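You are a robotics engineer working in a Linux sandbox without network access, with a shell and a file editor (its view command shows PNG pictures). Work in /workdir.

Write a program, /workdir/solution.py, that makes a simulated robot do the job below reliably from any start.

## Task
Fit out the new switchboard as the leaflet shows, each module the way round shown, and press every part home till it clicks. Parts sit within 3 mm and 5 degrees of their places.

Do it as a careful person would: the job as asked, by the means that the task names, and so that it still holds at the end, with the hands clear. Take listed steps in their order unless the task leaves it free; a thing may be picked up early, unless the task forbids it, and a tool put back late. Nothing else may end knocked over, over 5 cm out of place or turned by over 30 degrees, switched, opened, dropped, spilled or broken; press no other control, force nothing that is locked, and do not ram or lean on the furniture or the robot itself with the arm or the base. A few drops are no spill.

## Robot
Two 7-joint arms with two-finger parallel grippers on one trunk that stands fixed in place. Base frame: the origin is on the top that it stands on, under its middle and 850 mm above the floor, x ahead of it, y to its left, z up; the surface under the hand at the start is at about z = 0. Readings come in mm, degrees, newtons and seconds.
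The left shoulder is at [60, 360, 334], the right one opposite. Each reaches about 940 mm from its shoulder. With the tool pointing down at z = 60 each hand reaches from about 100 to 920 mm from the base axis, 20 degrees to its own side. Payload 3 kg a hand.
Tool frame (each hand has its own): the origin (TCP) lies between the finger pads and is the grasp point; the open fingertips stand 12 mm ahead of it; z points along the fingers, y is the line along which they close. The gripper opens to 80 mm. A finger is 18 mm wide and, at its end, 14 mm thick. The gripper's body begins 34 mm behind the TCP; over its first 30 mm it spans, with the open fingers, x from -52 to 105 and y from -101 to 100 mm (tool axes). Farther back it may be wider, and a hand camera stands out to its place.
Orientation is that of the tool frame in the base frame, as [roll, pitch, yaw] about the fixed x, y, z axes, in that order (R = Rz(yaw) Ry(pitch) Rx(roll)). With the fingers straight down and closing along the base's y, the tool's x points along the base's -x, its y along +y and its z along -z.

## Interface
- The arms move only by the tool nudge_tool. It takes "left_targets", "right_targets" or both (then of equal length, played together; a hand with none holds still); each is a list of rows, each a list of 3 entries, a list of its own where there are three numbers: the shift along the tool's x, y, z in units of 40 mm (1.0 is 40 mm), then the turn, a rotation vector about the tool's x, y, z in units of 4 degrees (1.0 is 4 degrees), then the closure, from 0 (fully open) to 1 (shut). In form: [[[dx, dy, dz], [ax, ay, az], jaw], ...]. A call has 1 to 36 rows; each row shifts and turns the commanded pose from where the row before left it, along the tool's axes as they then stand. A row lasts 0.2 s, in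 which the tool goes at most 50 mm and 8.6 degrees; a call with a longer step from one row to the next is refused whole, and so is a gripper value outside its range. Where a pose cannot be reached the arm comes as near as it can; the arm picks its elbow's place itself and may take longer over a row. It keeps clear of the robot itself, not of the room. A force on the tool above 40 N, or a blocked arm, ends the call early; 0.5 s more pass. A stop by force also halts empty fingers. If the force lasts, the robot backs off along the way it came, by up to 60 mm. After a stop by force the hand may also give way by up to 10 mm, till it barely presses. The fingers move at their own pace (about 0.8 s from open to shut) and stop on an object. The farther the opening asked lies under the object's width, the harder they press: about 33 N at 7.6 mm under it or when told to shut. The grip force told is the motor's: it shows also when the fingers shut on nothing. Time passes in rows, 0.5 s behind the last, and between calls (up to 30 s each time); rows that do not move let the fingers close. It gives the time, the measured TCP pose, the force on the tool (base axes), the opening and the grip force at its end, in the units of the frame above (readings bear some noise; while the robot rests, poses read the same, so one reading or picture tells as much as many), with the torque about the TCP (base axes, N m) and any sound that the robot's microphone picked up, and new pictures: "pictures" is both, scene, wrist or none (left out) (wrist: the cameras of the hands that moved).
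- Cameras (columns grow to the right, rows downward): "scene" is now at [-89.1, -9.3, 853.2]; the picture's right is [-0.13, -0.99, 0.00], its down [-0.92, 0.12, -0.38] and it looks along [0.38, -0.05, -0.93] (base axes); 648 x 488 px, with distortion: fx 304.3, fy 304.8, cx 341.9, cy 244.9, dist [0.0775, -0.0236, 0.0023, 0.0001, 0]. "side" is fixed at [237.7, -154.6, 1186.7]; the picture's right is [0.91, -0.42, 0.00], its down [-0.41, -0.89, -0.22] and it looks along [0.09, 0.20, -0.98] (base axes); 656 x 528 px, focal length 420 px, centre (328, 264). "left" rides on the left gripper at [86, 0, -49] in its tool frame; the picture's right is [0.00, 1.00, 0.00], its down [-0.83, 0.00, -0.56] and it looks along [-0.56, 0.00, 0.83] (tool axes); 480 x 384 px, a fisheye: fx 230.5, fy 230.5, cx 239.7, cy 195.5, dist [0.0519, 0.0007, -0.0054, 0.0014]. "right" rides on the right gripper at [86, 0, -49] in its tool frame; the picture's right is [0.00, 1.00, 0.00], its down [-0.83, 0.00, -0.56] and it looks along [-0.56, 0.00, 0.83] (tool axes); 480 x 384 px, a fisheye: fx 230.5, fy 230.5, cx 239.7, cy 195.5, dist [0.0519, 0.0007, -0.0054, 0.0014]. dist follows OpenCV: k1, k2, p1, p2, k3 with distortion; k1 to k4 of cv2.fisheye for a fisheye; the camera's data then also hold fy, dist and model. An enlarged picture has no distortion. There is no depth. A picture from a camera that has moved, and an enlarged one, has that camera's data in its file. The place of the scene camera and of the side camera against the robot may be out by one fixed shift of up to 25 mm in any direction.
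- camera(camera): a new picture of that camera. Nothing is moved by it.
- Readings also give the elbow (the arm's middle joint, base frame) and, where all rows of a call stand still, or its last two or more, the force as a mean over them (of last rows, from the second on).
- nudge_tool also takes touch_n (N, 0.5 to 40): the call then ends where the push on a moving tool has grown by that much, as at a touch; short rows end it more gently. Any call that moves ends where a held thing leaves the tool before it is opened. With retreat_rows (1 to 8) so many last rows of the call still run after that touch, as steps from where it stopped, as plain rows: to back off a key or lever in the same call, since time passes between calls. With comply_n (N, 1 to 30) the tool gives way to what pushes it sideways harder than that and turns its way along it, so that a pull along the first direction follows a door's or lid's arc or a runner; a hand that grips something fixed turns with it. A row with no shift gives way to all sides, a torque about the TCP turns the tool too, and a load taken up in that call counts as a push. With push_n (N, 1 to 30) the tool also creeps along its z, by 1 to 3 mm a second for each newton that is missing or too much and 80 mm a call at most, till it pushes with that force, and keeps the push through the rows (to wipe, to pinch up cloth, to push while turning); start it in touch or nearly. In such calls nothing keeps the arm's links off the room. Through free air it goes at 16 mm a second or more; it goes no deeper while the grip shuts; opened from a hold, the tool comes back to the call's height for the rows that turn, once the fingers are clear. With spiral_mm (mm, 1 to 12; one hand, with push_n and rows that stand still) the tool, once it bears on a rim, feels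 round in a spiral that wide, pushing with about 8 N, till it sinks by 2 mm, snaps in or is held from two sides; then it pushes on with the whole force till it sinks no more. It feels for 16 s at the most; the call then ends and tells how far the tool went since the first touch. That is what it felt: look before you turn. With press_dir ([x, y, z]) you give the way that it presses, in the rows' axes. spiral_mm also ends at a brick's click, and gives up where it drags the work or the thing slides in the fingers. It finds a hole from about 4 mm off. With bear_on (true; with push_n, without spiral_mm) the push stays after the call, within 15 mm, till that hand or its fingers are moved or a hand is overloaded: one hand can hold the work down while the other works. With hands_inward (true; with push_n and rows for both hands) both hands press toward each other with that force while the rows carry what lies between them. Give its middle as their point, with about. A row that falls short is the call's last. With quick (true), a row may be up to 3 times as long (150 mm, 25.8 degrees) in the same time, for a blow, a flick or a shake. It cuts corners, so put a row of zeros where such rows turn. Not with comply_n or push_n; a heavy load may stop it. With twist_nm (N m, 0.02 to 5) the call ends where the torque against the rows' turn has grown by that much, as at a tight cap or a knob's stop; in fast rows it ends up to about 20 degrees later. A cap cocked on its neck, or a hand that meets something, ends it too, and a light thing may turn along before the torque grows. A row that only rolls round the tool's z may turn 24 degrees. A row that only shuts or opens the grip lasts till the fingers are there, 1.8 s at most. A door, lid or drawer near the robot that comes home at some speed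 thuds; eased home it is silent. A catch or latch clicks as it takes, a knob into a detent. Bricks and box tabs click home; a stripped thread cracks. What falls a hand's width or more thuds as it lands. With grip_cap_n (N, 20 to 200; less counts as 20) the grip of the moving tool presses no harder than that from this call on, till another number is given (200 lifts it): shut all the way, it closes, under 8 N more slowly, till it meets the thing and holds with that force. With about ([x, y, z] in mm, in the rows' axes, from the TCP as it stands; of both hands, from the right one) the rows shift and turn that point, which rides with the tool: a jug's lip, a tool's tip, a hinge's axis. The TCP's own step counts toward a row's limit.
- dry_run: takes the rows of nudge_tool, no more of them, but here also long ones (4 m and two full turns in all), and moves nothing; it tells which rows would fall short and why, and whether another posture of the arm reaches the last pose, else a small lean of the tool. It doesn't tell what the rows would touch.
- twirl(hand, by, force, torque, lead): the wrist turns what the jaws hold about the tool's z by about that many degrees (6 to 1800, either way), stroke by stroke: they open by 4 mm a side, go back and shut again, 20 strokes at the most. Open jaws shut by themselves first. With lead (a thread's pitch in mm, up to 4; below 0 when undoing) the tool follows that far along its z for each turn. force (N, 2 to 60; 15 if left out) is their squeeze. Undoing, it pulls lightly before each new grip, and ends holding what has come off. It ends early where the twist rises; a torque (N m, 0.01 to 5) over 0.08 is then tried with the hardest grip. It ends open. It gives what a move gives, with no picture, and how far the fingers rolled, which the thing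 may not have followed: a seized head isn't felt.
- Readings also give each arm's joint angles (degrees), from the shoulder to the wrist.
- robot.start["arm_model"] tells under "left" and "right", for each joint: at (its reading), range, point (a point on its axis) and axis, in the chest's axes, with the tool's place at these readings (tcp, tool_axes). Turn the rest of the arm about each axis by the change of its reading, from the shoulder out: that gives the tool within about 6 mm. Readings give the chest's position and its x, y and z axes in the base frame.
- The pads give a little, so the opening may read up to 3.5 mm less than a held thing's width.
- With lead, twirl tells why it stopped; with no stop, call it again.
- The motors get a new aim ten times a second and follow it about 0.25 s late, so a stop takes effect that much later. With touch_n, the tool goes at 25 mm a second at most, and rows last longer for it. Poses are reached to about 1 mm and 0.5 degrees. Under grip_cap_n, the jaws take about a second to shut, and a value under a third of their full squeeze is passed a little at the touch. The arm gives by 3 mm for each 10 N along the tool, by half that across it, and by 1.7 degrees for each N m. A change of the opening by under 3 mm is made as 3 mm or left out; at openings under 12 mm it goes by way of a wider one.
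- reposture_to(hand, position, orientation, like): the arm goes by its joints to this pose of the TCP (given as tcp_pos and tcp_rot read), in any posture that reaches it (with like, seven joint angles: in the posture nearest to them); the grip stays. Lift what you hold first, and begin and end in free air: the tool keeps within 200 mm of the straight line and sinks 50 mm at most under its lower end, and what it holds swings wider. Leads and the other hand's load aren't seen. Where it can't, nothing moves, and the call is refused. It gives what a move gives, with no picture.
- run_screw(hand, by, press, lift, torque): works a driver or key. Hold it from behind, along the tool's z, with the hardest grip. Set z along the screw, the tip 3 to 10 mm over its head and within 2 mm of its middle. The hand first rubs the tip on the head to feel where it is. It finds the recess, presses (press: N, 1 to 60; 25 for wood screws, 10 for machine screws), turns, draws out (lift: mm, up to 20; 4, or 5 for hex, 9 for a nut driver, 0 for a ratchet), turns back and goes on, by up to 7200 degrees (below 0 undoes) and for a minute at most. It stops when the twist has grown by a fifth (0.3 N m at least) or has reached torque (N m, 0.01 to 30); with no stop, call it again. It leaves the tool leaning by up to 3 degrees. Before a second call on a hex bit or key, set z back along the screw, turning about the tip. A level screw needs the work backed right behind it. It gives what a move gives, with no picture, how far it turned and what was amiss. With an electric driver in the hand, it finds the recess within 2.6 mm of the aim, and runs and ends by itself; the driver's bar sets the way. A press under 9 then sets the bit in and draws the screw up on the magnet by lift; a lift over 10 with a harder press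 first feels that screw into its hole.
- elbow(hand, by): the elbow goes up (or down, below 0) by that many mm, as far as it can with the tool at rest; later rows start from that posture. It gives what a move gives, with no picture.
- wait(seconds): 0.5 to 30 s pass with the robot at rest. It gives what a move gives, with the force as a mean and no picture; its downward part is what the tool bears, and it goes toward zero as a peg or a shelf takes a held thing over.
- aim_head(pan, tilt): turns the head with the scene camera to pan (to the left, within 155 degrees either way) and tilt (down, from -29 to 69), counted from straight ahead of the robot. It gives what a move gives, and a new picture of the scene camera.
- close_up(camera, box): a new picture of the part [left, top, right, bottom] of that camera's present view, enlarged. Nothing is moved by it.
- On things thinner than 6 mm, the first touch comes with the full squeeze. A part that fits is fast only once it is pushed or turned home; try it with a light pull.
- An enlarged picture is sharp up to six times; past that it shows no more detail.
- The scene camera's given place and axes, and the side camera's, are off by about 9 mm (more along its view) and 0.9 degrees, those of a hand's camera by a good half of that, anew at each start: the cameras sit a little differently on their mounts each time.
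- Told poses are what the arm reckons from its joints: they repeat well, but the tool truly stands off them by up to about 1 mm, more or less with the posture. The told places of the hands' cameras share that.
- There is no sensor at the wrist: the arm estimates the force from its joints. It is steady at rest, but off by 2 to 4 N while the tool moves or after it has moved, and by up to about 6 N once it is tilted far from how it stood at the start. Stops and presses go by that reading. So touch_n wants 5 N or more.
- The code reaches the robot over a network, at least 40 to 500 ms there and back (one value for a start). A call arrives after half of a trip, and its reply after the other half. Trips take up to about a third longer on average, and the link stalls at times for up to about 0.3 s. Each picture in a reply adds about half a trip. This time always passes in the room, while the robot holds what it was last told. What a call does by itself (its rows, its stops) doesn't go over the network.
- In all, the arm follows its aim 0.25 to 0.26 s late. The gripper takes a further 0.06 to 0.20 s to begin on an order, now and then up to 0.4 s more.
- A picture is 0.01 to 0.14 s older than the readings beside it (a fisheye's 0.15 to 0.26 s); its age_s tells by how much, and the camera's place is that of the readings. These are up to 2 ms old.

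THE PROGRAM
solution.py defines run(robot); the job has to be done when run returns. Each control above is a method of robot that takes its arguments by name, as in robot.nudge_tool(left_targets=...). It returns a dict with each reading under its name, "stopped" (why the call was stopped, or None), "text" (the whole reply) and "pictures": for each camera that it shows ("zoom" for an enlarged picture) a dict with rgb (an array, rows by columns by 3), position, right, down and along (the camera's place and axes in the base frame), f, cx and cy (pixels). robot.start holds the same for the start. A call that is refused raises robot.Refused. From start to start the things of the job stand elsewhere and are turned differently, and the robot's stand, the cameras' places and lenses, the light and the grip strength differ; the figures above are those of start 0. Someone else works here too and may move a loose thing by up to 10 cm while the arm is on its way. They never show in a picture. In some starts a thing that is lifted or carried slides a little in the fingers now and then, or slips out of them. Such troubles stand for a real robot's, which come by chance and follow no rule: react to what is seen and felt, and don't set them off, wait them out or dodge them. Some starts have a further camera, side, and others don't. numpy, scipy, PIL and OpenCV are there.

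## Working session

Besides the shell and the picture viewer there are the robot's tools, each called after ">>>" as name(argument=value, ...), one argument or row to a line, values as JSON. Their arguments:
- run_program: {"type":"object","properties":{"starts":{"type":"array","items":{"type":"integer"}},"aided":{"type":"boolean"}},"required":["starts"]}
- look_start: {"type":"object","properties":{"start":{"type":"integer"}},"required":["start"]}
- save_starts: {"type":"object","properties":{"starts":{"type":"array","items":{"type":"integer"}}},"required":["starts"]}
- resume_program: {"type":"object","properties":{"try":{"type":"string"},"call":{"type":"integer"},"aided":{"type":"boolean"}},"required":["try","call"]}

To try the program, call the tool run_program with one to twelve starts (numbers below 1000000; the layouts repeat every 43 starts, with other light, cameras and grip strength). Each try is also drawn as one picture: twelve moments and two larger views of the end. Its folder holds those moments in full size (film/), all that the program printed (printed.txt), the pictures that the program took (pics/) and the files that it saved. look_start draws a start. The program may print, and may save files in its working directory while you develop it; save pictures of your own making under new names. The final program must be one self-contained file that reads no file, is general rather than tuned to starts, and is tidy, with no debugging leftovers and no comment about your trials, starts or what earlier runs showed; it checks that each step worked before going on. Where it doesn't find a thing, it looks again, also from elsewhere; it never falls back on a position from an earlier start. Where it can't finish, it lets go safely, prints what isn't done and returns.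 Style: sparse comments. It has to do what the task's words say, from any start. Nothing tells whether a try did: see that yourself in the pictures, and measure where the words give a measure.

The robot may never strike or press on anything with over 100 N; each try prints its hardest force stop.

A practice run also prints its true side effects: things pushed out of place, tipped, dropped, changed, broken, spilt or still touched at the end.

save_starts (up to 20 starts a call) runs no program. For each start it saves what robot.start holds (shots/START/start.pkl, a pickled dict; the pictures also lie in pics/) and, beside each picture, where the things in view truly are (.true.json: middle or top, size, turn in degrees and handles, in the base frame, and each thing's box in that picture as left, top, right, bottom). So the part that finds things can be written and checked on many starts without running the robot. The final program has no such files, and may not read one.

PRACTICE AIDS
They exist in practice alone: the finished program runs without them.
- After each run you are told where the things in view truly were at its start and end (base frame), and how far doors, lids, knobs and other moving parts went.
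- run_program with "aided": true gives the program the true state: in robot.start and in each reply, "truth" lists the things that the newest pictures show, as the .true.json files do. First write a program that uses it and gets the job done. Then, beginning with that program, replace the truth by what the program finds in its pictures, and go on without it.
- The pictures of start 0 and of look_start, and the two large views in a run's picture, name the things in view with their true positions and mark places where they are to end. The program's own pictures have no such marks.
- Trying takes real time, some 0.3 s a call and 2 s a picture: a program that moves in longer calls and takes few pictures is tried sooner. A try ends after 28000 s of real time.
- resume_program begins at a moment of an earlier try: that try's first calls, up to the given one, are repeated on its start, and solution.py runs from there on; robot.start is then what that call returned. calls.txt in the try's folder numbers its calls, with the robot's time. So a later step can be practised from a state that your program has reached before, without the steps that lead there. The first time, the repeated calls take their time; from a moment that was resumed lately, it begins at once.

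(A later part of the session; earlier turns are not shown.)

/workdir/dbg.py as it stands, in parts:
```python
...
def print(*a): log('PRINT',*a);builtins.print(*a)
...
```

>>> run_program(
  starts=[209,210,211,212,213,214,215,216,217,218,219,220],
)

```text
start 209: the program ran to its end; ended at 1340 s after 719 calls; force stops 1, the hardest at 40 N; side effects: none; picture: runs/074_start209/film.png
truly, at the start (base frame, mm): switchboard case middle [265.0, -22.0, 18.0], turned -130.0 degrees; black rocker middle [232.0, 326.0, 23.0], turned -87.0 degrees; black rocker middle [228.0, 405.0, 23.0], turned -87.0 degrees; blue bell push middle [237.0, 206.0, 23.0], turned -87.0 degrees; blank module middle [234.0, 286.0, 21.0], turned -87.0 degrees; fan regulator middle [307.0, 309.0, 25.0], turned -87.0 degrees; white outlet module middle [310.0, 229.0, 21.0], turned -87.0 degrees; black rocker middle [236.0, 246.0, 23.0], turned -87.0 degrees; red lamp rocker middle [230.0, 365.0, 23.0], turned -87.0 degrees; grey outlet module middle [303.0, 389.0, 21.0], turned -87.0 degrees; black fan knob middle [373.0, 312.0, 12.0], turned -87.0 degrees; green safety cap middle [369.0, 392.0, 17.0], turned -87.0 degrees; cover plate middle [269.0, -379.0, 20.0], turned -111.0 degrees; orange safety cap middle [376.0, 232.0, 17.0], turned -87.0 degrees; sink light switch middle [638.0, 350.0, 268.0], turned to -7.0 degrees (shut -7.0, open 7.0); ceiling light switch middle [638.0, 374.0, 265.0], turned to 7.0 degrees (shut -7.0, open 7.0)
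truly, at the end (base frame, mm): switchboard case middle [268.0, -27.0, 18.0], turned -130.0 degrees; black rocker middle [251.0, 2.0, 31.0], turned -130.0 degrees; black rocker middle [315.0, -23.0, 31.0], turned -130.0 degrees; blue bell push middle [300.0, -40.0, 31.0], turned -130.0 degrees; blank module middle [286.0, -57.0, 29.0], turned -130.0 degrees; fan regulator middle [263.0, -82.0, 33.0], turned -130.0 degrees; white outlet module middle [273.0, 28.0, 29.0], turned -130.0 degrees; black rocker middle [329.0, -5.0, 31.0], turned -130.0 degrees; red lamp rocker middle [237.0, -15.0, 31.0], turned -130.0 degrees; grey outlet module middle [214.0, -41.0, 29.0], turned -130.0 degrees; black fan knob middle [263.0, -82.0, 53.0], turned -129.0 degrees; green safety cap middle [273.0, 28.0, 50.0], turned -130.0 degrees; cover plate middle [268.0, -27.0, 40.0], turned -130.0 degrees; orange safety cap middle [214.0, -41.0, 50.0], turned -130.0 degrees; kettle lid middle [434.0, -753.0, 185.0], turned to -0.0 degrees (shut 0.0, open 80.0); ceiling light switch middle [638.0, 374.0, 265.0], turned to 7.0 degrees (shut -7.0, open 7.0)
truly, parts that move: sink light switch turns from -7 (shut) to 7 (open) degrees: -7 at the start, -7 to -7 on the way, -7 at the end; ceiling light switch turns from -7 (shut) to 7 (open) degrees: 7 at the start, 7 to 7 on the way, 7 at the end; right socket switch turns from -7 (shut) to 7 (open) degrees: -7 at the start, -7 to -7 on the way, -7 at the end; kettle lid turns from 0 (shut) to 80 (open) degrees: -0 at the start, -0 to -0 on the way, -0 at the end
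Every part has clicked home.

start 210: the program ran to its end; ended at 1755 s after 775 calls; force stops 0; side effects: none; picture: runs/074_start210/film.png
truly, at the start (base frame, mm): switchboard case middle [216.0, 56.0, 18.0], turned 3.0 degrees; black rocker middle [242.0, 340.0, 23.0], turned -94.0 degrees; black rocker middle [247.0, 419.0, 23.0], turned -94.0 degrees; blue bell push middle [233.0, 220.0, 23.0], turned -94.0 degrees; blank module middle [239.0, 300.0, 21.0], turned -94.0 degrees; fan regulator middle [314.0, 314.0, 25.0], turned -94.0 degrees; white outlet module middle [308.0, 235.0, 21.0], turned -94.0 degrees; black rocker middle [236.0, 260.0, 23.0], turned -94.0 degrees; red lamp rocker middle [244.0, 380.0, 23.0], turned -94.0 degrees; grey outlet module middle [320.0, 394.0, 21.0], turned -94.0 degrees; black fan knob middle [380.0, 310.0, 12.0], turned -94.0 degrees; green safety cap middle [386.0, 390.0, 17.0], turned -94.0 degrees; cover plate middle [281.0, -338.0, 20.0], turned -109.0 degrees; orange safety cap middle [374.0, 230.0, 17.0], turned -94.0 degrees; ceiling light switch middle [638.0, 374.0, 265.0], turned to 7.0 degrees (shut -7.0, open 7.0); sink light switch middle [638.0, 350.0, 268.0], turned to -7.0 degrees (shut -7.0, open 7.0)
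truly, at the end (base frame, mm): switchboard case middle [218.0, 57.0, 18.0], turned 3.0 degrees; black rocker middle [209.0, 25.0, 31.0], turned 3.0 degrees; black rocker middle [160.0, 86.0, 31.0], turned 3.0 degrees; blue bell push middle [205.0, 88.0, 31.0], turned 4.0 degrees; blank module middle [228.0, 90.0, 29.0], turned 4.0 degrees; fan regulator middle [261.0, 92.0, 33.0], turned 3.0 degrees; white outlet module middle [175.0, 23.0, 29.0], turned 3.0 degrees; black rocker middle [183.0, 88.0, 31.0], turned 3.0 degrees; red lamp rocker middle [231.0, 25.0, 31.0], turned 3.0 degrees; grey outlet module middle [265.0, 28.0, 29.0], turned 3.0 degrees; black fan knob middle [261.0, 92.0, 53.0], turned 4.0 degrees; green safety cap middle [175.0, 23.0, 50.0], turned 3.0 degrees; cover plate middle [218.0, 57.0, 40.0], turned 3.0 degrees; orange safety cap middle [265.0, 28.0, 50.0], turned 3.0 degrees; ceiling light switch middle [638.0, 374.0, 265.0], turned to 7.0 degrees (shut -7.0, open 7.0); sink light switch middle [638.0, 350.0, 268.0], turned to -7.0 degrees (shut -7.0, open 7.0)
truly, parts that move: ceiling light switch turns from -7 (shut) to 7 (open) degrees: 7 at the start, 7 to 7 on the way, 7 at the end; sink light switch turns from -7 (shut) to 7 (open) degrees: -7 at the start, -7 to -7 on the way, -7 at the end; right socket switch turns from -7 (shut) to 7 (open) degrees: -7 at the start, -7 to -7 on the way, -7 at the end; left socket switch turns from -7 (shut) to 7 (open) degrees: -7 at the start, -7 to -7 on the way, -7 at the end; kettle lid turns from 0 (shut) to 80 (open) degrees: -0 at the start, -0 to -0 on the way, -0 at the end
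travel: the part slipped out of the fingers
install: the black rocker has not come to its seat
travel: the part slipped out of the fingers
install: the red lamp rocker has not come to its seat
Every part has clicked home.

start 211: the program ran to its end; ended at 1450 s after 747 calls; force stops 0; side effects: none; picture: runs/074_start211/film.png
truly, at the start (base frame, mm): switchboard case middle [239.0, -73.0, 18.0], turned -148.0 degrees; black rocker middle [239.0, 335.0, 23.0], turned -90.0 degrees; black rocker middle [239.0, 415.0, 23.0], turned -90.0 degrees; blue bell push middle [239.0, 215.0, 23.0], turned -90.0 degrees; blank module middle [239.0, 295.0, 21.0], turned -90.0 degrees; fan regulator middle [313.0, 315.0, 25.0], turned -90.0 degrees; white outlet module middle [313.0, 235.0, 21.0], turned -90.0 degrees; black rocker middle [239.0, 255.0, 23.0], turned -90.0 degrees; red lamp rocker middle [239.0, 375.0, 23.0], turned -90.0 degrees; grey outlet module middle [313.0, 395.0, 21.0], turned -90.0 degrees; black fan knob middle [379.0, 315.0, 12.0], turned -90.0 degrees; green safety cap middle [379.0, 395.0, 17.0], turned -90.0 degrees; cover plate middle [350.0, -383.0, 20.0], turned -92.0 degrees; orange safety cap middle [379.0, 235.0, 17.0], turned -90.0 degrees; sink light switch middle [638.0, 350.0, 268.0], turned to -7.0 degrees (shut -7.0, open 7.0); ceiling light switch middle [638.0, 374.0, 265.0], turned to 7.0 degrees (shut -7.0, open 7.0)
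truly, at the end (base frame, mm): switchboard case middle [242.0, -79.0, 18.0], turned -148.0 degrees; black rocker middle [235.0, -47.0, 31.0], turned -148.0 degrees; black rocker middle [287.0, -89.0, 31.0], turned -149.0 degrees; blue bell push middle [268.0, -101.0, 31.0], turned -149.0 degrees; blank module middle [249.0, -113.0, 29.0], turned -148.0 degrees; fan regulator middle [220.0, -130.0, 33.0], turned -148.0 degrees; white outlet module middle [263.0, -29.0, 29.0], turned -148.0 degrees; black rocker middle [307.0, -78.0, 31.0], turned -148.0 degrees; red lamp rocker middle [216.0, -59.0, 31.0], turned -148.0 degrees; grey outlet module middle [187.0, -76.0, 29.0], turned -149.0 degrees; black fan knob middle [220.0, -130.0, 53.0], turned -148.0 degrees; green safety cap middle [263.0, -29.0, 50.0], turned -148.0 degrees; cover plate middle [242.0, -79.0, 40.0], turned -148.0 degrees; orange safety cap middle [187.0, -76.0, 50.0], turned -149.0 degrees; kettle lid middle [421.0, -779.0, 185.0], turned to -0.0 degrees (shut 0.0, open 80.0); ceiling light switch middle [638.0, 374.0, 265.0], turned to 7.0 degrees (shut -7.0, open 7.0)
truly, parts that move: sink light switch turns from -7 (shut) to 7 (open) degrees: -7 at the start, -7 to -7 on the way, -7 at the end; ceiling light switch turns from -7 (shut) to 7 (open) degrees: 7 at the start, 7 to 7 on the way, 7 at the end; right socket switch turns from -7 (shut) to 7 (open) degrees: -7 at the start, -7 to -7 on the way, -7 at the end; left socket switch turns from -7 (shut) to 7 (open) degrees: -7 at the start, -7 to -7 on the way, -7 at the end; kettle lid turns from 0 (shut) to 80 (open) degrees: -0 at the start, -0 to -0 on the way, -0 at the end
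Every part has clicked home.

start 212: the program ran to its end; ended at 2112 s after 764 calls; force stops 0; side effects: none; picture: runs/074_start212/film.png
truly, at the start (base frame, mm): switchboard case middle [239.0, -35.0, 18.0], turned -149.0 degrees; black rocker middle [235.0, 367.0, 23.0], turned -85.0 degrees; black rocker middle [229.0, 447.0, 23.0], turned -85.0 degrees; blue bell push middle [246.0, 248.0, 23.0], turned -85.0 degrees; blank module middle [239.0, 327.0, 21.0], turned -85.0 degrees; fan regulator middle [311.0, 354.0, 25.0], turned -85.0 degrees; white outlet module middle [318.0, 274.0, 21.0], turned -85.0 degrees; black rocker middle [242.0, 287.0, 23.0], turned -85.0 degrees; red lamp rocker middle [232.0, 407.0, 23.0], turned -85.0 degrees; grey outlet module middle [304.0, 433.0, 21.0], turned -85.0 degrees; black fan knob middle [377.0, 359.0, 12.0], turned -85.0 degrees; green safety cap middle [370.0, 439.0, 17.0], turned -85.0 degrees; cover plate middle [300.0, -350.0, 20.0], turned -107.0 degrees; orange safety cap middle [383.0, 280.0, 17.0], turned -85.0 degrees; ceiling light switch middle [638.0, 424.0, 265.0], turned to 7.0 degrees (shut -7.0, open 7.0); sink light switch middle [638.0, 400.0, 268.0], turned to -7.0 degrees (shut -7.0, open 7.0)
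truly, at the end (base frame, mm): switchboard case middle [241.0, -42.0, 18.0], turned -150.0 degrees; black rocker middle [235.0, -8.0, 31.0], turned -149.0 degrees; black rocker middle [306.0, -41.0, 31.0], turned -151.0 degrees; blue bell push middle [267.0, -64.0, 31.0], turned -150.0 degrees; blank module middle [248.0, -76.0, 29.0], turned -150.0 degrees; fan regulator middle [218.0, -92.0, 33.0], turned -151.0 degrees; white outlet module middle [264.0, 8.0, 29.0], turned -150.0 degrees; black rocker middle [287.0, -53.0, 31.0], turned -150.0 degrees; red lamp rocker middle [216.0, -20.0, 31.0], turned -150.0 degrees; grey outlet module middle [186.0, -36.0, 29.0], turned -150.0 degrees; black fan knob middle [218.0, -92.0, 53.0], turned -128.0 degrees; green safety cap middle [264.0, 8.0, 50.0], turned -151.0 degrees; cover plate middle [241.0, -42.0, 40.0], turned -150.0 degrees; orange safety cap middle [186.0, -36.0, 50.0], turned -150.0 degrees; kettle lid middle [414.0, -687.0, 185.0], turned to -0.0 degrees (shut 0.0, open 80.0); ceiling light switch middle [638.0, 424.0, 265.0], turned to 7.0 degrees (shut -7.0, open 7.0)
truly, parts that move: ceiling light switch turns from -7 (shut) to 7 (open) degrees: 7 at the start, 7 to 7 on the way, 7 at the end; sink light switch turns from -7 (shut) to 7 (open) degrees: -7 at the start, -7 to -7 on the way, -7 at the end; right socket switch turns from -7 (shut) to 7 (open) degrees: -7 at the start, -7 to -7 on the way, -7 at the end; left socket switch turns from -7 (shut) to 7 (open) degrees: -7 at the start, -7 to -7 on the way, -7 at the end; kettle lid turns from 0 (shut) to 80 (open) degrees: -0 at the start, -0 to -0 on the way, -0 at the end; kettle switch turns from 0 (shut) to 12 (open) degrees: -0 at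 the start, -0 to -0 on the way, -0 at the end
install: the case is not where it was
Every part has clicked home.

start 213: the program ran to its end; ended at 1210 s after 666 calls; force stops 1, the hardest at 40 N; side effects: none; picture: runs/074_start213/film.png
truly, at the start (base frame, mm): switchboard case middle [269.0, -17.0, 18.0], turned 156.0 degrees; black rocker middle [239.0, 291.0, 23.0], turned -91.0 degrees; black rocker middle [241.0, 371.0, 23.0], turned -91.0 degrees; blue bell push middle [236.0, 171.0, 23.0], turned -91.0 degrees; blank module middle [238.0, 251.0, 21.0], turned -91.0 degrees; fan regulator middle [319.0, 283.0, 25.0], turned -59.0 degrees; white outlet module middle [311.0, 190.0, 21.0], turned -91.0 degrees; black rocker middle [237.0, 211.0, 23.0], turned -91.0 degrees; red lamp rocker middle [240.0, 331.0, 23.0], turned -91.0 degrees; grey outlet module middle [314.0, 350.0, 21.0], turned -91.0 degrees; black fan knob middle [379.0, 268.0, 12.0], turned -91.0 degrees; green safety cap middle [380.0, 348.0, 17.0], turned -91.0 degrees; cover plate middle [284.0, -433.0, 20.0], turned -81.0 degrees; orange safety cap middle [377.0, 188.0, 17.0], turned -91.0 degrees; sink light switch middle [638.0, 300.0, 268.0], turned to -7.0 degrees (shut -7.0, open 7.0); ceiling light switch middle [638.0, 324.0, 265.0], turned to 7.0 degrees (shut -7.0, open 7.0)
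truly, at the end (base frame, mm): switchboard case middle [270.0, -21.0, 18.0], turned 156.0 degrees; black rocker middle [293.0, 3.0, 31.0], turned 156.0 degrees; black rocker middle [287.0, -64.0, 31.0], turned 156.0 degrees; blue bell push middle [266.0, -55.0, 31.0], turned 156.0 degrees; blank module middle [246.0, -45.0, 29.0], turned 156.0 degrees; fan regulator middle [215.0, -31.0, 33.0], turned 156.0 degrees; white outlet module middle [324.0, -10.0, 29.0], turned 155.0 degrees; black rocker middle [307.0, -74.0, 31.0], turned 156.0 degrees; red lamp rocker middle [272.0, 12.0, 31.0], turned 156.0 degrees; grey outlet module middle [242.0, 27.0, 29.0], turned 155.0 degrees; black fan knob middle [215.0, -31.0, 53.0], turned 156.0 degrees; green safety cap middle [324.0, -10.0, 50.0], turned 155.0 degrees; cover plate middle [270.0, -21.0, 40.0], turned 156.0 degrees; orange safety cap middle [242.0, 27.0, 50.0], turned 155.0 degrees; kettle lid middle [420.0, -798.0, 185.0], turned to -0.0 degrees (shut 0.0, open 80.0); ceiling light switch middle [638.0, 324.0, 265.0], turned to 7.0 degrees (shut -7.0, open 7.0)
truly, parts that move: sink light switch turns from -7 (shut) to 7 (open) degrees: -7 at the start, -7 to -7 on the way, -7 at the end; ceiling light switch turns from -7 (shut) to 7 (open) degrees: 7 at the start, 7 to 7 on the way, 7 at the end; right socket switch turns from -7 (shut) to 7 (open) degrees: -7 at the start, -7 to -7 on the way, -7 at the end; kettle lid turns from 0 (shut) to 80 (open) degrees: -0 at the start, -0 to -0 on the way, -0 at the end
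Every part has clicked home.

start 214: the program ran to its end; ended at 1897 s after 841 calls; force stops 34, the hardest at 53 N; side effects: none; picture: runs/074_start214/film.png
truly, at the start (base frame, mm): switchboard case middle [241.0, 67.0, 18.0], turned -178.0 degrees; black rocker middle [232.0, 367.0, 23.0], turned -83.0 degrees; black rocker middle [222.0, 446.0, 23.0], turned -83.0 degrees; blue bell push middle [246.0, 248.0, 23.0], turned -83.0 degrees; blank module middle [237.0, 327.0, 21.0], turned -83.0 degrees; fan regulator middle [308.0, 356.0, 25.0], turned -83.0 degrees; white outlet module middle [317.0, 277.0, 21.0], turned -83.0 degrees; black rocker middle [242.0, 287.0, 23.0], turned -83.0 degrees; red lamp rocker middle [227.0, 407.0, 23.0], turned -83.0 degrees; grey outlet module middle [298.0, 435.0, 21.0], turned -83.0 degrees; black fan knob middle [373.0, 364.0, 12.0], turned -83.0 degrees; green safety cap middle [363.0, 444.0, 17.0], turned -83.0 degrees; cover plate middle [264.0, -293.0, 20.0], turned -87.0 degrees; orange safety cap middle [383.0, 285.0, 17.0], turned -83.0 degrees; switchboard leaflet middle [544.0, 16.0, 133.0], turned -91.0 degrees; ceiling light switch middle [638.0, 424.0, 265.0], turned to 7.0 degrees (shut -7.0, open 7.0)
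truly, at the end (base frame, mm): switchboard case middle [244.0, 62.0, 18.0], turned -178.0 degrees; black rocker middle [279.0, 31.0, 31.0], turned -178.0 degrees; black rocker middle [302.0, 32.0, 31.0], turned -177.0 degrees; blue bell push middle [257.0, 30.0, 31.0], turned -178.0 degrees; blank module middle [234.0, 29.0, 29.0], turned -179.0 degrees; fan regulator middle [201.0, 28.0, 33.0], turned -178.0 degrees; white outlet module middle [288.0, 96.0, 29.0], turned -177.0 degrees; black rocker middle [254.0, 94.0, 31.0], turned -178.0 degrees; red lamp rocker middle [232.0, 93.0, 31.0], turned -178.0 degrees; grey outlet module middle [198.0, 92.0, 29.0], turned -178.0 degrees; black fan knob middle [201.0, 28.0, 53.0], turned -178.0 degrees; green safety cap middle [288.0, 96.0, 50.0], turned -178.0 degrees; cover plate middle [244.0, 62.0, 40.0], turned -178.0 degrees; orange safety cap middle [198.0, 92.0, 50.0], turned -178.0 degrees; kettle lid middle [423.0, -666.0, 185.0], turned to -0.0 degrees (shut 0.0, open 80.0); ceiling light switch middle [638.0, 424.0, 265.0], turned to 7.0 degrees (shut -7.0, open 7.0)
truly, parts that move: ceiling light switch turns from -7 (shut) to 7 (open) degrees: 7 at the start, 7 to 7 on the way, 7 at the end; sink light switch turns from -7 (shut) to 7 (open) degrees: -7 at the start, -7 to -7 on the way, -7 at the end; kettle lid turns from 0 (shut) to 80 (open) degrees: -0 at the start, -0 to -0 on the way, -0 at the end
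install: the left arm finds no way to [241. 288.  73.]
install: the left arm finds no way to [241. 287.  73.]
install: the arm cannot press the red lamp rocker in this posture
install: the arm cannot press the orange cap in this posture
Every part has clicked home.

start 215: the program ran to its end; ended at 1395 s after 737 calls; force stops 0; side effects: none; picture: runs/074_start215/film.png
truly, at the start (base frame, mm): switchboard case middle [229.0, -115.0, 18.0], turned -139.0 degrees; black rocker middle [239.0, 285.0, 23.0], turned -90.0 degrees; black rocker middle [239.0, 365.0, 23.0], turned -90.0 degrees; blue bell push middle [239.0, 165.0, 23.0], turned -90.0 degrees; blank module middle [239.0, 245.0, 21.0], turned -90.0 degrees; fan regulator middle [313.0, 265.0, 25.0], turned -90.0 degrees; white outlet module middle [313.0, 185.0, 21.0], turned -90.0 degrees; black rocker middle [239.0, 205.0, 23.0], turned -90.0 degrees; red lamp rocker middle [239.0, 325.0, 23.0], turned -90.0 degrees; grey outlet module middle [313.0, 345.0, 21.0], turned -90.0 degrees; black fan knob middle [379.0, 265.0, 12.0], turned -90.0 degrees; green safety cap middle [379.0, 345.0, 17.0], turned -90.0 degrees; cover plate middle [298.0, -448.0, 20.0], turned -95.0 degrees; orange safety cap middle [379.0, 185.0, 17.0], turned -90.0 degrees; sink light switch middle [638.0, 300.0, 268.0], turned to -7.0 degrees (shut -7.0, open 7.0); ceiling light switch middle [638.0, 324.0, 265.0], turned to 7.0 degrees (shut -7.0, open 7.0)
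truly, at the end (base frame, mm): switchboard case middle [229.0, -122.0, 18.0], turned -139.0 degrees; black rocker middle [217.0, -91.0, 31.0], turned -139.0 degrees; black rocker middle [275.0, -125.0, 31.0], turned -139.0 degrees; blue bell push middle [258.0, -139.0, 31.0], turned -139.0 degrees; blank module middle [241.0, -153.0, 29.0], turned -139.0 degrees; fan regulator middle [215.0, -175.0, 33.0], turned -140.0 degrees; white outlet module middle [242.0, -68.0, 29.0], turned -140.0 degrees; black rocker middle [293.0, -110.0, 31.0], turned -139.0 degrees; red lamp rocker middle [200.0, -105.0, 31.0], turned -139.0 degrees; grey outlet module middle [174.0, -127.0, 29.0], turned -140.0 degrees; black fan knob middle [215.0, -175.0, 53.0], turned -139.0 degrees; green safety cap middle [242.0, -68.0, 50.0], turned -140.0 degrees; cover plate middle [229.0, -122.0, 40.0], turned -139.0 degrees; orange safety cap middle [174.0, -127.0, 50.0], turned -139.0 degrees; kettle lid middle [416.0, -766.0, 185.0], turned to -0.0 degrees (shut 0.0, open 80.0); ceiling light switch middle [638.0, 324.0, 265.0], turned to 7.0 degrees (shut -7.0, open 7.0)
truly, parts that move: sink light switch turns from -7 (shut) to 7 (open) degrees: -7 at the start, -7 to -7 on the way, -7 at the end; ceiling light switch turns from -7 (shut) to 7 (open) degrees: 7 at the start, 7 to 7 on the way, 7 at the end; right socket switch turns from -7 (shut) to 7 (open) degrees: -7 at the start, -7 to -7 on the way, -7 at the end; left socket switch turns from -7 (shut) to 7 (open) degrees: -7 at the start, -7 to -7 on the way, -7 at the end; kettle lid turns from 0 (shut) to 80 (open) degrees: -0 at the start, -0 to -0 on the way, -0 at the end
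install: the case is not where it was
install: the case is not where it was
Every part has clicked home.

start 216: the program ran to its end; ended at 1083 s after 651 calls; force stops 0; side effects: none; picture: runs/074_start216/film.png
truly, at the start (base frame, mm): switchboard case middle [271.0, 1.0, 18.0], turned -18.0 degrees; black rocker middle [234.0, 335.0, 23.0], turned -90.0 degrees; black rocker middle [233.0, 415.0, 23.0], turned -90.0 degrees; blue bell push middle [234.0, 215.0, 23.0], turned -90.0 degrees; blank module middle [234.0, 295.0, 21.0], turned -90.0 degrees; fan regulator middle [308.0, 315.0, 25.0], turned -90.0 degrees; white outlet module middle [308.0, 235.0, 21.0], turned -90.0 degrees; black rocker middle [234.0, 255.0, 23.0], turned -90.0 degrees; red lamp rocker middle [233.0, 375.0, 23.0], turned -90.0 degrees; grey outlet module middle [307.0, 395.0, 21.0], turned -90.0 degrees; black fan knob middle [374.0, 315.0, 12.0], turned -90.0 degrees; green safety cap middle [373.0, 395.0, 17.0], turned -90.0 degrees; cover plate middle [252.0, -345.0, 20.0], turned -82.0 degrees; orange safety cap middle [374.0, 235.0, 17.0], turned -90.0 degrees; ceiling light switch middle [638.0, 374.0, 265.0], turned to 7.0 degrees (shut -7.0, open 7.0); sink light switch middle [638.0, 350.0, 268.0], turned to -7.0 degrees (shut -7.0, open 7.0)
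truly, at the end (base frame, mm): switchboard case middle [274.0, 2.0, 18.0], turned -18.0 degrees; black rocker middle [254.0, -25.0, 31.0], turned -19.0 degrees; black rocker middle [231.0, 50.0, 31.0], turned -19.0 degrees; blue bell push middle [274.0, 36.0, 31.0], turned -19.0 degrees; blank module middle [295.0, 29.0, 29.0], turned -19.0 degrees; fan regulator middle [327.0, 18.0, 33.0], turned -18.0 degrees; white outlet module middle [222.0, -14.0, 29.0], turned -18.0 degrees; black rocker middle [253.0, 43.0, 31.0], turned -18.0 degrees; red lamp rocker middle [275.0, -32.0, 31.0], turned -19.0 degrees; grey outlet module middle [307.0, -43.0, 29.0], turned -18.0 degrees; black fan knob middle [327.0, 18.0, 53.0], turned -18.0 degrees; green safety cap middle [222.0, -14.0, 50.0], turned -19.0 degrees; cover plate middle [274.0, 2.0, 40.0], turned -18.0 degrees; orange safety cap middle [307.0, -43.0, 50.0], turned -18.0 degrees; ceiling light switch middle [638.0, 374.0, 265.0], turned to 7.0 degrees (shut -7.0, open 7.0); kettle lid middle [419.0, -797.0, 185.0], turned to -0.0 degrees (shut 0.0, open 80.0)
truly, parts that move: ceiling light switch turns from -7 (shut) to 7 (open) degrees: 7 at the start, 7 to 7 on the way, 7 at the end; sink light switch turns from -7 (shut) to 7 (open) degrees: -7 at the start, -7 to -7 on the way, -7 at the end; right socket switch turns from -7 (shut) to 7 (open) degrees: -7 at the start, -7 to -7 on the way, -7 at the end; kettle lid turns from 0 (shut) to 80 (open) degrees: -0 at the start, -0 to -0 on the way, -0 at the end
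Every part has clicked home.

start 217: the program ran to its end; ended at 1153 s after 690 calls; force stops 0; side effects: none; picture: runs/074_start217/film.png
truly, at the start (base frame, mm): switchboard case middle [219.0, 32.0, 18.0], turned -115.0 degrees; black rocker middle [239.0, 385.0, 23.0], turned -90.0 degrees; black rocker middle [239.0, 465.0, 23.0], turned -90.0 degrees; blue bell push middle [239.0, 265.0, 23.0], turned -90.0 degrees; blank module middle [239.0, 345.0, 21.0], turned -90.0 degrees; fan regulator middle [313.0, 365.0, 25.0], turned -90.0 degrees; white outlet module middle [313.0, 285.0, 21.0], turned -90.0 degrees; black rocker middle [239.0, 305.0, 23.0], turned -90.0 degrees; red lamp rocker middle [239.0, 425.0, 23.0], turned -90.0 degrees; grey outlet module middle [313.0, 445.0, 21.0], turned -90.0 degrees; black fan knob middle [379.0, 365.0, 12.0], turned -90.0 degrees; green safety cap middle [379.0, 445.0, 17.0], turned -90.0 degrees; cover plate middle [250.0, -337.0, 20.0], turned -96.0 degrees; orange safety cap middle [379.0, 285.0, 17.0], turned -90.0 degrees; ceiling light switch middle [638.0, 424.0, 265.0], turned to 7.0 degrees (shut -7.0, open 7.0); switchboard leaflet middle [545.0, -7.0, 133.0], turned -92.0 degrees
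truly, at the end (base frame, mm): switchboard case middle [223.0, 29.0, 18.0], turned -115.0 degrees; black rocker middle [267.0, 46.0, 31.0], turned -115.0 degrees; black rocker middle [276.0, 66.0, 31.0], turned -115.0 degrees; blue bell push middle [257.0, 26.0, 31.0], turned -115.0 degrees; blank module middle [247.0, 5.0, 29.0], turned -115.0 degrees; fan regulator middle [233.0, -25.0, 33.0], turned -115.0 degrees; white outlet module middle [213.0, 83.0, 29.0], turned -114.0 degrees; black rocker middle [199.0, 53.0, 31.0], turned -114.0 degrees; red lamp rocker middle [190.0, 32.0, 31.0], turned -115.0 degrees; grey outlet module middle [175.0, 2.0, 29.0], turned -115.0 degrees; black fan knob middle [233.0, -25.0, 53.0], turned -115.0 degrees; green safety cap middle [213.0, 83.0, 50.0], turned -115.0 degrees; cover plate middle [223.0, 29.0, 40.0], turned -115.0 degrees; orange safety cap middle [175.0, 2.0, 50.0], turned -115.0 degrees; ceiling light switch middle [638.0, 424.0, 265.0], turned to 7.0 degrees (shut -7.0, open 7.0); kettle lid middle [479.0, -668.0, 185.0], turned to -0.0 degrees (shut 0.0, open 80.0)
truly, parts that move: ceiling light switch turns from -7 (shut) to 7 (open) degrees: 7 at the start, 7 to 7 on the way, 7 at the end; sink light switch turns from -7 (shut) to 7 (open) degrees: -7 at the start, -7 to -7 on the way, -7 at the end; right socket switch turns from -7 (shut) to 7 (open) degrees: -7 at the start, -7 to -7 on the way, -7 at the end; kettle lid turns from 0 (shut) to 80 (open) degrees: -0 at the start, -0 to -0 on the way, -0 at the end
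Every part has clicked home.

start 218: the program ran to its end; ended at 1280 s after 658 calls; force stops 0; side effects: none; picture: runs/074_start218/film.png
truly, at the start (base frame, mm): switchboard case middle [260.0, 10.0, 18.0], turned 20.0 degrees; black rocker middle [239.0, 335.0, 23.0], turned -90.0 degrees; black rocker middle [239.0, 415.0, 23.0], turned -90.0 degrees; blue bell push middle [239.0, 215.0, 23.0], turned -90.0 degrees; blank module middle [239.0, 295.0, 21.0], turned -90.0 degrees; fan regulator middle [313.0, 315.0, 25.0], turned -90.0 degrees; white outlet module middle [313.0, 235.0, 21.0], turned -90.0 degrees; black rocker middle [239.0, 255.0, 23.0], turned -90.0 degrees; red lamp rocker middle [239.0, 375.0, 23.0], turned -90.0 degrees; grey outlet module middle [313.0, 395.0, 21.0], turned -90.0 degrees; black fan knob middle [379.0, 315.0, 12.0], turned -90.0 degrees; green safety cap middle [379.0, 395.0, 17.0], turned -90.0 degrees; cover plate middle [289.0, -334.0, 20.0], turned -80.0 degrees; orange safety cap middle [379.0, 235.0, 17.0], turned -90.0 degrees; ceiling light switch middle [638.0, 374.0, 265.0], turned to 7.0 degrees (shut -7.0, open 7.0); sink light switch middle [638.0, 350.0, 268.0], turned to -7.0 degrees (shut -7.0, open 7.0)
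truly, at the end (base frame, mm): switchboard case middle [260.0, 10.0, 18.0], turned 21.0 degrees; black rocker middle [261.0, -25.0, 31.0], turned 20.0 degrees; black rocker middle [217.0, 28.0, 31.0], turned 21.0 degrees; blue bell push middle [238.0, 36.0, 31.0], turned 21.0 degrees; blank module middle [260.0, 43.0, 29.0], turned 21.0 degrees; fan regulator middle [291.0, 55.0, 33.0], turned 20.0 degrees; white outlet module middle [229.0, -36.0, 29.0], turned 21.0 degrees; black rocker middle [196.0, 20.0, 31.0], turned 21.0 degrees; red lamp rocker middle [282.0, -16.0, 31.0], turned 20.0 degrees; grey outlet module middle [314.0, -4.0, 29.0], turned 21.0 degrees; black fan knob middle [291.0, 55.0, 53.0], turned 22.0 degrees; green safety cap middle [229.0, -36.0, 50.0], turned 21.0 degrees; cover plate middle [260.0, 10.0, 40.0], turned 21.0 degrees; orange safety cap middle [314.0, -4.0, 50.0], turned 21.0 degrees; kettle lid middle [465.0, -732.0, 185.0], turned to -0.0 degrees (shut 0.0, open 80.0); ceiling light switch middle [638.0, 374.0, 265.0], turned to 7.0 degrees (shut -7.0, open 7.0)
truly, parts that move: ceiling light switch turns from -7 (shut) to 7 (open) degrees: 7 at the start, 7 to 7 on the way, 7 at the end; sink light switch turns from -7 (shut) to 7 (open) degrees: -7 at the start, -7 to -7 on the way, -7 at the end; right socket switch turns from -7 (shut) to 7 (open) degrees: -7 at the start, -7 to -7 on the way, -7 at the end; left socket switch turns from -7 (shut) to 7 (open) degrees: -7 at the start, -7 to -7 on the way, -7 at the end; kettle lid turns from 0 (shut) to 80 (open) degrees: -0 at the start, -0 to -0 on the way, -0 at the end
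Every part has clicked home.

start 219: the program ran to its end; ended at 1157 s after 655 calls; force stops 1, the hardest at 44 N; side effects: none; picture: runs/074_start219/film.png
truly, at the start (base frame, mm): switchboard case middle [251.0, -4.0, 18.0], turned 33.0 degrees; black rocker middle [234.0, 343.0, 23.0], turned -88.0 degrees; black rocker middle [232.0, 423.0, 23.0], turned -88.0 degrees; blue bell push middle [238.0, 223.0, 23.0], turned -88.0 degrees; blank module middle [236.0, 303.0, 21.0], turned -88.0 degrees; fan regulator middle [297.0, 337.0, 25.0], turned -11.0 degrees; white outlet module middle [312.0, 246.0, 21.0], turned -88.0 degrees; black rocker middle [237.0, 263.0, 23.0], turned -88.0 degrees; red lamp rocker middle [233.0, 383.0, 23.0], turned -88.0 degrees; grey outlet module middle [306.0, 406.0, 21.0], turned -88.0 degrees; black fan knob middle [375.0, 328.0, 12.0], turned -88.0 degrees; green safety cap middle [372.0, 408.0, 17.0], turned -88.0 degrees; cover plate middle [272.0, -359.0, 20.0], turned -69.0 degrees; orange safety cap middle [378.0, 248.0, 17.0], turned -88.0 degrees; ceiling light switch middle [638.0, 374.0, 265.0], turned to 7.0 degrees (shut -7.0, open 7.0); sink light switch middle [638.0, 350.0, 268.0], turned to -7.0 degrees (shut -7.0, open 7.0)
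truly, at the end (base frame, mm): switchboard case middle [251.0, -5.0, 18.0], turned 33.0 degrees; black rocker middle [260.0, -38.0, 31.0], turned 33.0 degrees; black rocker middle [187.0, -8.0, 31.0], turned 33.0 degrees; blue bell push middle [225.0, 16.0, 31.0], turned 33.0 degrees; blank module middle [243.0, 28.0, 29.0], turned 34.0 degrees; fan regulator middle [272.0, 47.0, 33.0], turned 33.0 degrees; white outlet module middle [231.0, -56.0, 29.0], turned 33.0 degrees; black rocker middle [206.0, 4.0, 31.0], turned 33.0 degrees; red lamp rocker middle [278.0, -26.0, 31.0], turned 33.0 degrees; grey outlet module middle [307.0, -7.0, 29.0], turned 33.0 degrees; black fan knob middle [272.0, 47.0, 53.0], turned 32.0 degrees; green safety cap middle [231.0, -56.0, 50.0], turned 33.0 degrees; cover plate middle [251.0, -5.0, 40.0], turned 33.0 degrees; orange safety cap middle [307.0, -7.0, 50.0], turned 33.0 degrees; kettle lid middle [461.0, -745.0, 185.0], turned to -0.0 degrees (shut 0.0, open 80.0); ceiling light switch middle [638.0, 374.0, 265.0], turned to 7.0 degrees (shut -7.0, open 7.0)
truly, parts that move: ceiling light switch turns from -7 (shut) to 7 (open) degrees: 7 at the start, 7 to 7 on the way, 7 at the end; sink light switch turns from -7 (shut) to 7 (open) degrees: -7 at the start, -7 to -7 on the way, -7 at the end; right socket switch turns from -7 (shut) to 7 (open) degrees: -7 at the start, -7 to -7 on the way, -7 at the end; left socket switch turns from -7 (shut) to 7 (open) degrees: -7 at the start, -7 to -7 on the way, -7 at the end; kettle lid turns from 0 (shut) to 80 (open) degrees: -0 at the start, -0 to -0 on the way, -0 at the end
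Every part has clicked home.

start 220: the program ran to its end; ended at 1104 s after 663 calls; force stops 0; side effects: none; picture: runs/074_start220/film.png
truly, at the start (base frame, mm): switchboard case middle [262.0, -23.0, 18.0], turned 77.0 degrees; black rocker middle [230.0, 328.0, 23.0], turned -91.0 degrees; black rocker middle [232.0, 408.0, 23.0], turned -91.0 degrees; blue bell push middle [228.0, 208.0, 23.0], turned -91.0 degrees; blank module middle [230.0, 288.0, 21.0], turned -91.0 degrees; fan regulator middle [304.0, 306.0, 25.0], turned -91.0 degrees; white outlet module middle [302.0, 226.0, 21.0], turned -91.0 degrees; black rocker middle [229.0, 248.0, 23.0], turned -91.0 degrees; red lamp rocker middle [231.0, 368.0, 23.0], turned -91.0 degrees; grey outlet module middle [294.0, 398.0, 21.0], turned -96.0 degrees; black fan knob middle [370.0, 305.0, 12.0], turned -91.0 degrees; green safety cap middle [372.0, 385.0, 17.0], turned -91.0 degrees; cover plate middle [347.0, -392.0, 20.0], turned -92.0 degrees; orange safety cap middle [368.0, 225.0, 17.0], turned -91.0 degrees; sink light switch middle [638.0, 350.0, 268.0], turned to -7.0 degrees (shut -7.0, open 7.0); ceiling light switch middle [638.0, 374.0, 265.0], turned to 7.0 degrees (shut -7.0, open 7.0)
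truly, at the end (base frame, mm): switchboard case middle [263.0, -24.0, 18.0], turned 77.0 degrees; black rocker middle [292.0, -42.0, 31.0], turned 77.0 degrees; black rocker middle [219.0, -71.0, 31.0], turned 77.0 degrees; blue bell push middle [229.0, -27.0, 31.0], turned 77.0 degrees; blank module middle [235.0, -6.0, 29.0], turned 77.0 degrees; fan regulator middle [242.0, 27.0, 33.0], turned 77.0 degrees; white outlet module middle [284.0, -75.0, 29.0], turned 76.0 degrees; black rocker middle [224.0, -49.0, 31.0], turned 77.0 degrees; red lamp rocker middle [297.0, -20.0, 31.0], turned 77.0 degrees; grey outlet module middle [304.0, 13.0, 29.0], turned 76.0 degrees; black fan knob middle [242.0, 27.0, 53.0], turned 77.0 degrees; green safety cap middle [284.0, -75.0, 50.0], turned 76.0 degrees; cover plate middle [263.0, -24.0, 40.0], turned 77.0 degrees; orange safety cap middle [304.0, 13.0, 50.0], turned 76.0 degrees; kettle lid middle [444.0, -716.0, 185.0], turned to -0.0 degrees (shut 0.0, open 80.0); ceiling light switch middle [638.0, 374.0, 265.0], turned to 7.0 degrees (shut -7.0, open 7.0)
truly, parts that move: sink light switch turns from -7 (shut) to 7 (open) degrees: -7 at the start, -7 to -7 on the way, -7 at the end; ceiling light switch turns from -7 (shut) to 7 (open) degrees: 7 at the start, 7 to 7 on the way, 7 at the end; right socket switch turns from -7 (shut) to 7 (open) degrees: -7 at the start, -7 to -7 on the way, -7 at the end; left socket switch turns from -7 (shut) to 7 (open) degrees: -7 at the start, -7 to -7 on the way, -7 at the end; kettle lid turns from 0 (shut) to 80 (open) degrees: -0 at the start, -0 to -0 on the way, -0 at the end
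Every part has clicked home.
```

```bash
cd /workdir; python3 - <<'EOF'
import re
for r in ('074_start214','074_start212'):
    L=[l.split() for l in open(f'runs/{r}/calls.txt')]
    t0=0;out=[];run=[]
    for l in L:
        t=float(l[1]);n=l[3];d=t-t0;t0=t
        if n=='nudge_tool': run.append((l[0],t,d))
        else:
            if len(run)>16: print(r,run[0][0],run[0][1],' '.join('%.1f'%x[2] for x in run))
            run=[]
    print(r,[ (l[0],l[1]) for l in L if l[3]=='close_up'][-22:])
EOF
ls runs/074_start212/pics | grep png | tail -22 | tr '\n' ' '; for f in $(ls runs/074_start212/pics/*.json | tail -22); do echo $f $(cut -c1-40 $f); done; cat m3.py; ls runs/074_start214/film
```

```text
074_start214 71 174.3 1.6 1.2 1.4 2.9 1.6 1.6 1.7 1.6 1.6 1.7 1.6 1.6 1.6 1.5 1.3 2.3 1.9
074_start214 177 400.1 2.1 1.3 1.5 2.8 1.6 1.6 1.5 1.6 1.6 1.6 1.7 1.5 1.6 1.4 1.5 2.3 2.0
074_start214 476 1185.2 1.8 1.4 3.0 1.7 1.6 1.6 1.5 1.6 1.7 1.6 1.6 1.6 1.6 1.5 1.3 2.4 1.8
074_start214 742 1760.6 2.3 1.2 1.4 2.2 1.6 1.4 1.6 1.6 1.6 1.3 2.0 2.0 1.9 1.9 2.0 1.9 2.1 1.9 1.9 1.9 2.0 2.0 1.9 2.0 1.8 1.9 1.8 1.9 1.9 1.8 1.8 1.9 1.8 1.8 1.8 1.9 1.8 1.8 2.0 1.9 1.9 2.0 1.2 1.2
074_start214 [('467', '1164.9'), ('509', '1249.2'), ('521', '1276.9'), ('523', '1279.0'), ('529', '1289.0'), ('562', '1354.5'), ('565', '1364.5'), ('571', '1385.4'), ('578', '1404.4'), ('588', '1430.1'), ('605', '1470.7'), ('611', '1480.2'), ('645', '1550.7'), ('659', '1580.1'), ('665', '1590.3'), ('686', '1629.3'), ('703', '1667.8'), ('709', '1678.7'), ('723', '1703.1'), ('735', '1746.7'), ('741', '1758.3'), ('786', '1838.3')]
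074_start212 68 170.3 1.8 1.2 1.5 2.9 1.6 1.6 1.6 1.5 1.6 1.7 1.6 1.5 1.6 1.5 1.6 2.4 2.0
074_start212 125 295.2 1.6 1.2 1.4 3.0 1.5 1.6 1.6 1.5 1.5 1.6 1.6 1.5 1.6 1.5 1.6 1.4 2.5 1.9
074_start212 185 422.5 2.1 1.4 1.4 3.1 1.6 1.6 1.5 1.6 1.7 1.7 1.5 1.7 1.6 1.3 1.7 1.3 2.4 1.9
074_start212 241 547.3 2.2 1.2 1.4 3.0 1.5 1.6 1.5 1.6 1.6 1.7 1.6 1.7 1.6 1.6 1.7 1.6 2.5 1.8
074_start212 391 996.2 1.8 1.2 1.4 2.9 1.6 1.5 1.5 1.7 1.6 1.6 1.6 1.5 1.6 1.4 1.4 1.5 2.2 1.8
074_start212 447 1117.2 1.9 1.1 1.4 3.0 1.6 1.7 1.6 1.5 1.6 1.5 1.6 1.6 1.7 1.5 1.5 1.3 2.4 1.7
074_start212 [('497', '1521.0'), ('498', '1546.2'), ('499', '1561.4'), ('514', '1607.5'), ('530', '1649.2'), ('536', '1659.7'), ('566', '1717.0'), ('569', '1726.1'), ('572', '1739.8'), ('580', '1760.9'), ('592', '1788.3'), ('605', '1822.4'), ('611', '1832.3'), ('646', '1903.2'), ('660', '1931.4'), ('666', '1941.6'), ('687', '1978.5'), ('700', '2006.4'), ('706', '2017.0'), ('722', '2044.2'), ('734', '2069.9'), ('740', '2080.0')]
562_zoom.png 563_zoom.png 564_zoom.png 580_zoom.png 597_zoom.png 603_zoom.png 634_zoom.png 637_zoom.png 640_zoom.png 649_zoom.png 661_zoom.png 674_zoom.png 680_zoom.png 716_zoom.png 730_zoom.png 736_zoom.png 758_zoom.png 771_zoom.png 777_zoom.png 793_zoom.png 806_zoom.png 812_zoom.png runs/074_start212/pics/562_zoom.json {"position": [431.5, 500.5, 269.0], "rig
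runs/074_start212/pics/563_zoom.json {"position": [431.5, 500.5, 269.0], "rig
runs/074_start212/pics/564_zoom.json {"position": [431.5, 500.5, 269.0], "rig
runs/074_start212/pics/580_zoom.json {"position": [389.2, 439.1, 121.5], "rig
runs/074_start212/pics/597_zoom.json {"position": [227.8, -110.4, 146.9], "ri
runs/074_start212/pics/603_zoom.json {"position": [228.2, -109.9, 136.9], "ri
runs/074_start212/pics/634_zoom.json {"position": [277.8, -106.8, 197.0], "ri
runs/074_start212/pics/637_zoom.json {"position": [192.0, -67.4, 172.5], "rig
runs/074_start212/pics/640_zoom.json {"position": [208.1, 17.7, 156.7], "righ
runs/074_start212/pics/649_zoom.json {"position": [431.1, -384.7, 267.5], "ri
runs/074_start212/pics/661_zoom.json {"position": [313.2, -309.9, 121.2], "ri
runs/074_start212/pics/674_zoom.json {"position": [276.3, -20.1, 120.1], "rig
runs/074_start212/pics/680_zoom.json {"position": [277.1, -20.1, 130.7], "rig
runs/074_start212/pics/716_zoom.json {"position": [289.9, 352.1, 99.0], "righ
runs/074_start212/pics/730_zoom.json {"position": [176.2, -17.1, 125.7], "rig
runs/074_start212/pics/736_zoom.json {"position": [175.8, -16.2, 138.8], "rig
runs/074_start212/pics/758_zoom.json {"position": [283.1, 432.7, 112.1], "rig
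runs/074_start212/pics/771_zoom.json {"position": [223.7, 83.5, 142.6], "righ
runs/074_start212/pics/777_zoom.json {"position": [222.6, 83.7, 138.3], "righ
runs/074_start212/pics/793_zoom.json {"position": [297.3, 268.3, 111.5], "rig
runs/074_start212/pics/806_zoom.json {"position": [143.3, 40.0, 142.5], "righ
runs/074_start212/pics/812_zoom.json {"position": [144.0, 39.5, 138.1], "righ
import sys,cv2,numpy as np
cols,size=int(sys.argv[1]),int(sys.argv[2]);ims=[]
for a in sys.argv[3:]:
    r,ns=a.split(':')
    for n in ns.split(','):
        im=cv2.imread('/workdir/runs/%s/pics/%03d_zoom.png'%(r,int(n)))
        im=cv2.resize(im,(size,size),interpolation=cv2.INTER_AREA);cv2.putText(im,r[4:]+':'+n,(3,14),0,.45,(0,255,255),1);ims.append(im)
while len(ims)%cols: ims.append(ims[0]*0)
cv2.imwrite('/workdir/v/a.png',np.vstack([np.hstack(ims[i:i+cols]) for i in range(0,len(ims),cols)]))
00_0s.png
01_53s.png
02_126s.png
03_180s.png
04_282s.png
05_442s.png
06_673s.png
07_892s.png
08_1115s.png
09_1304s.png
10_1616s.png
11_1897s.png
```

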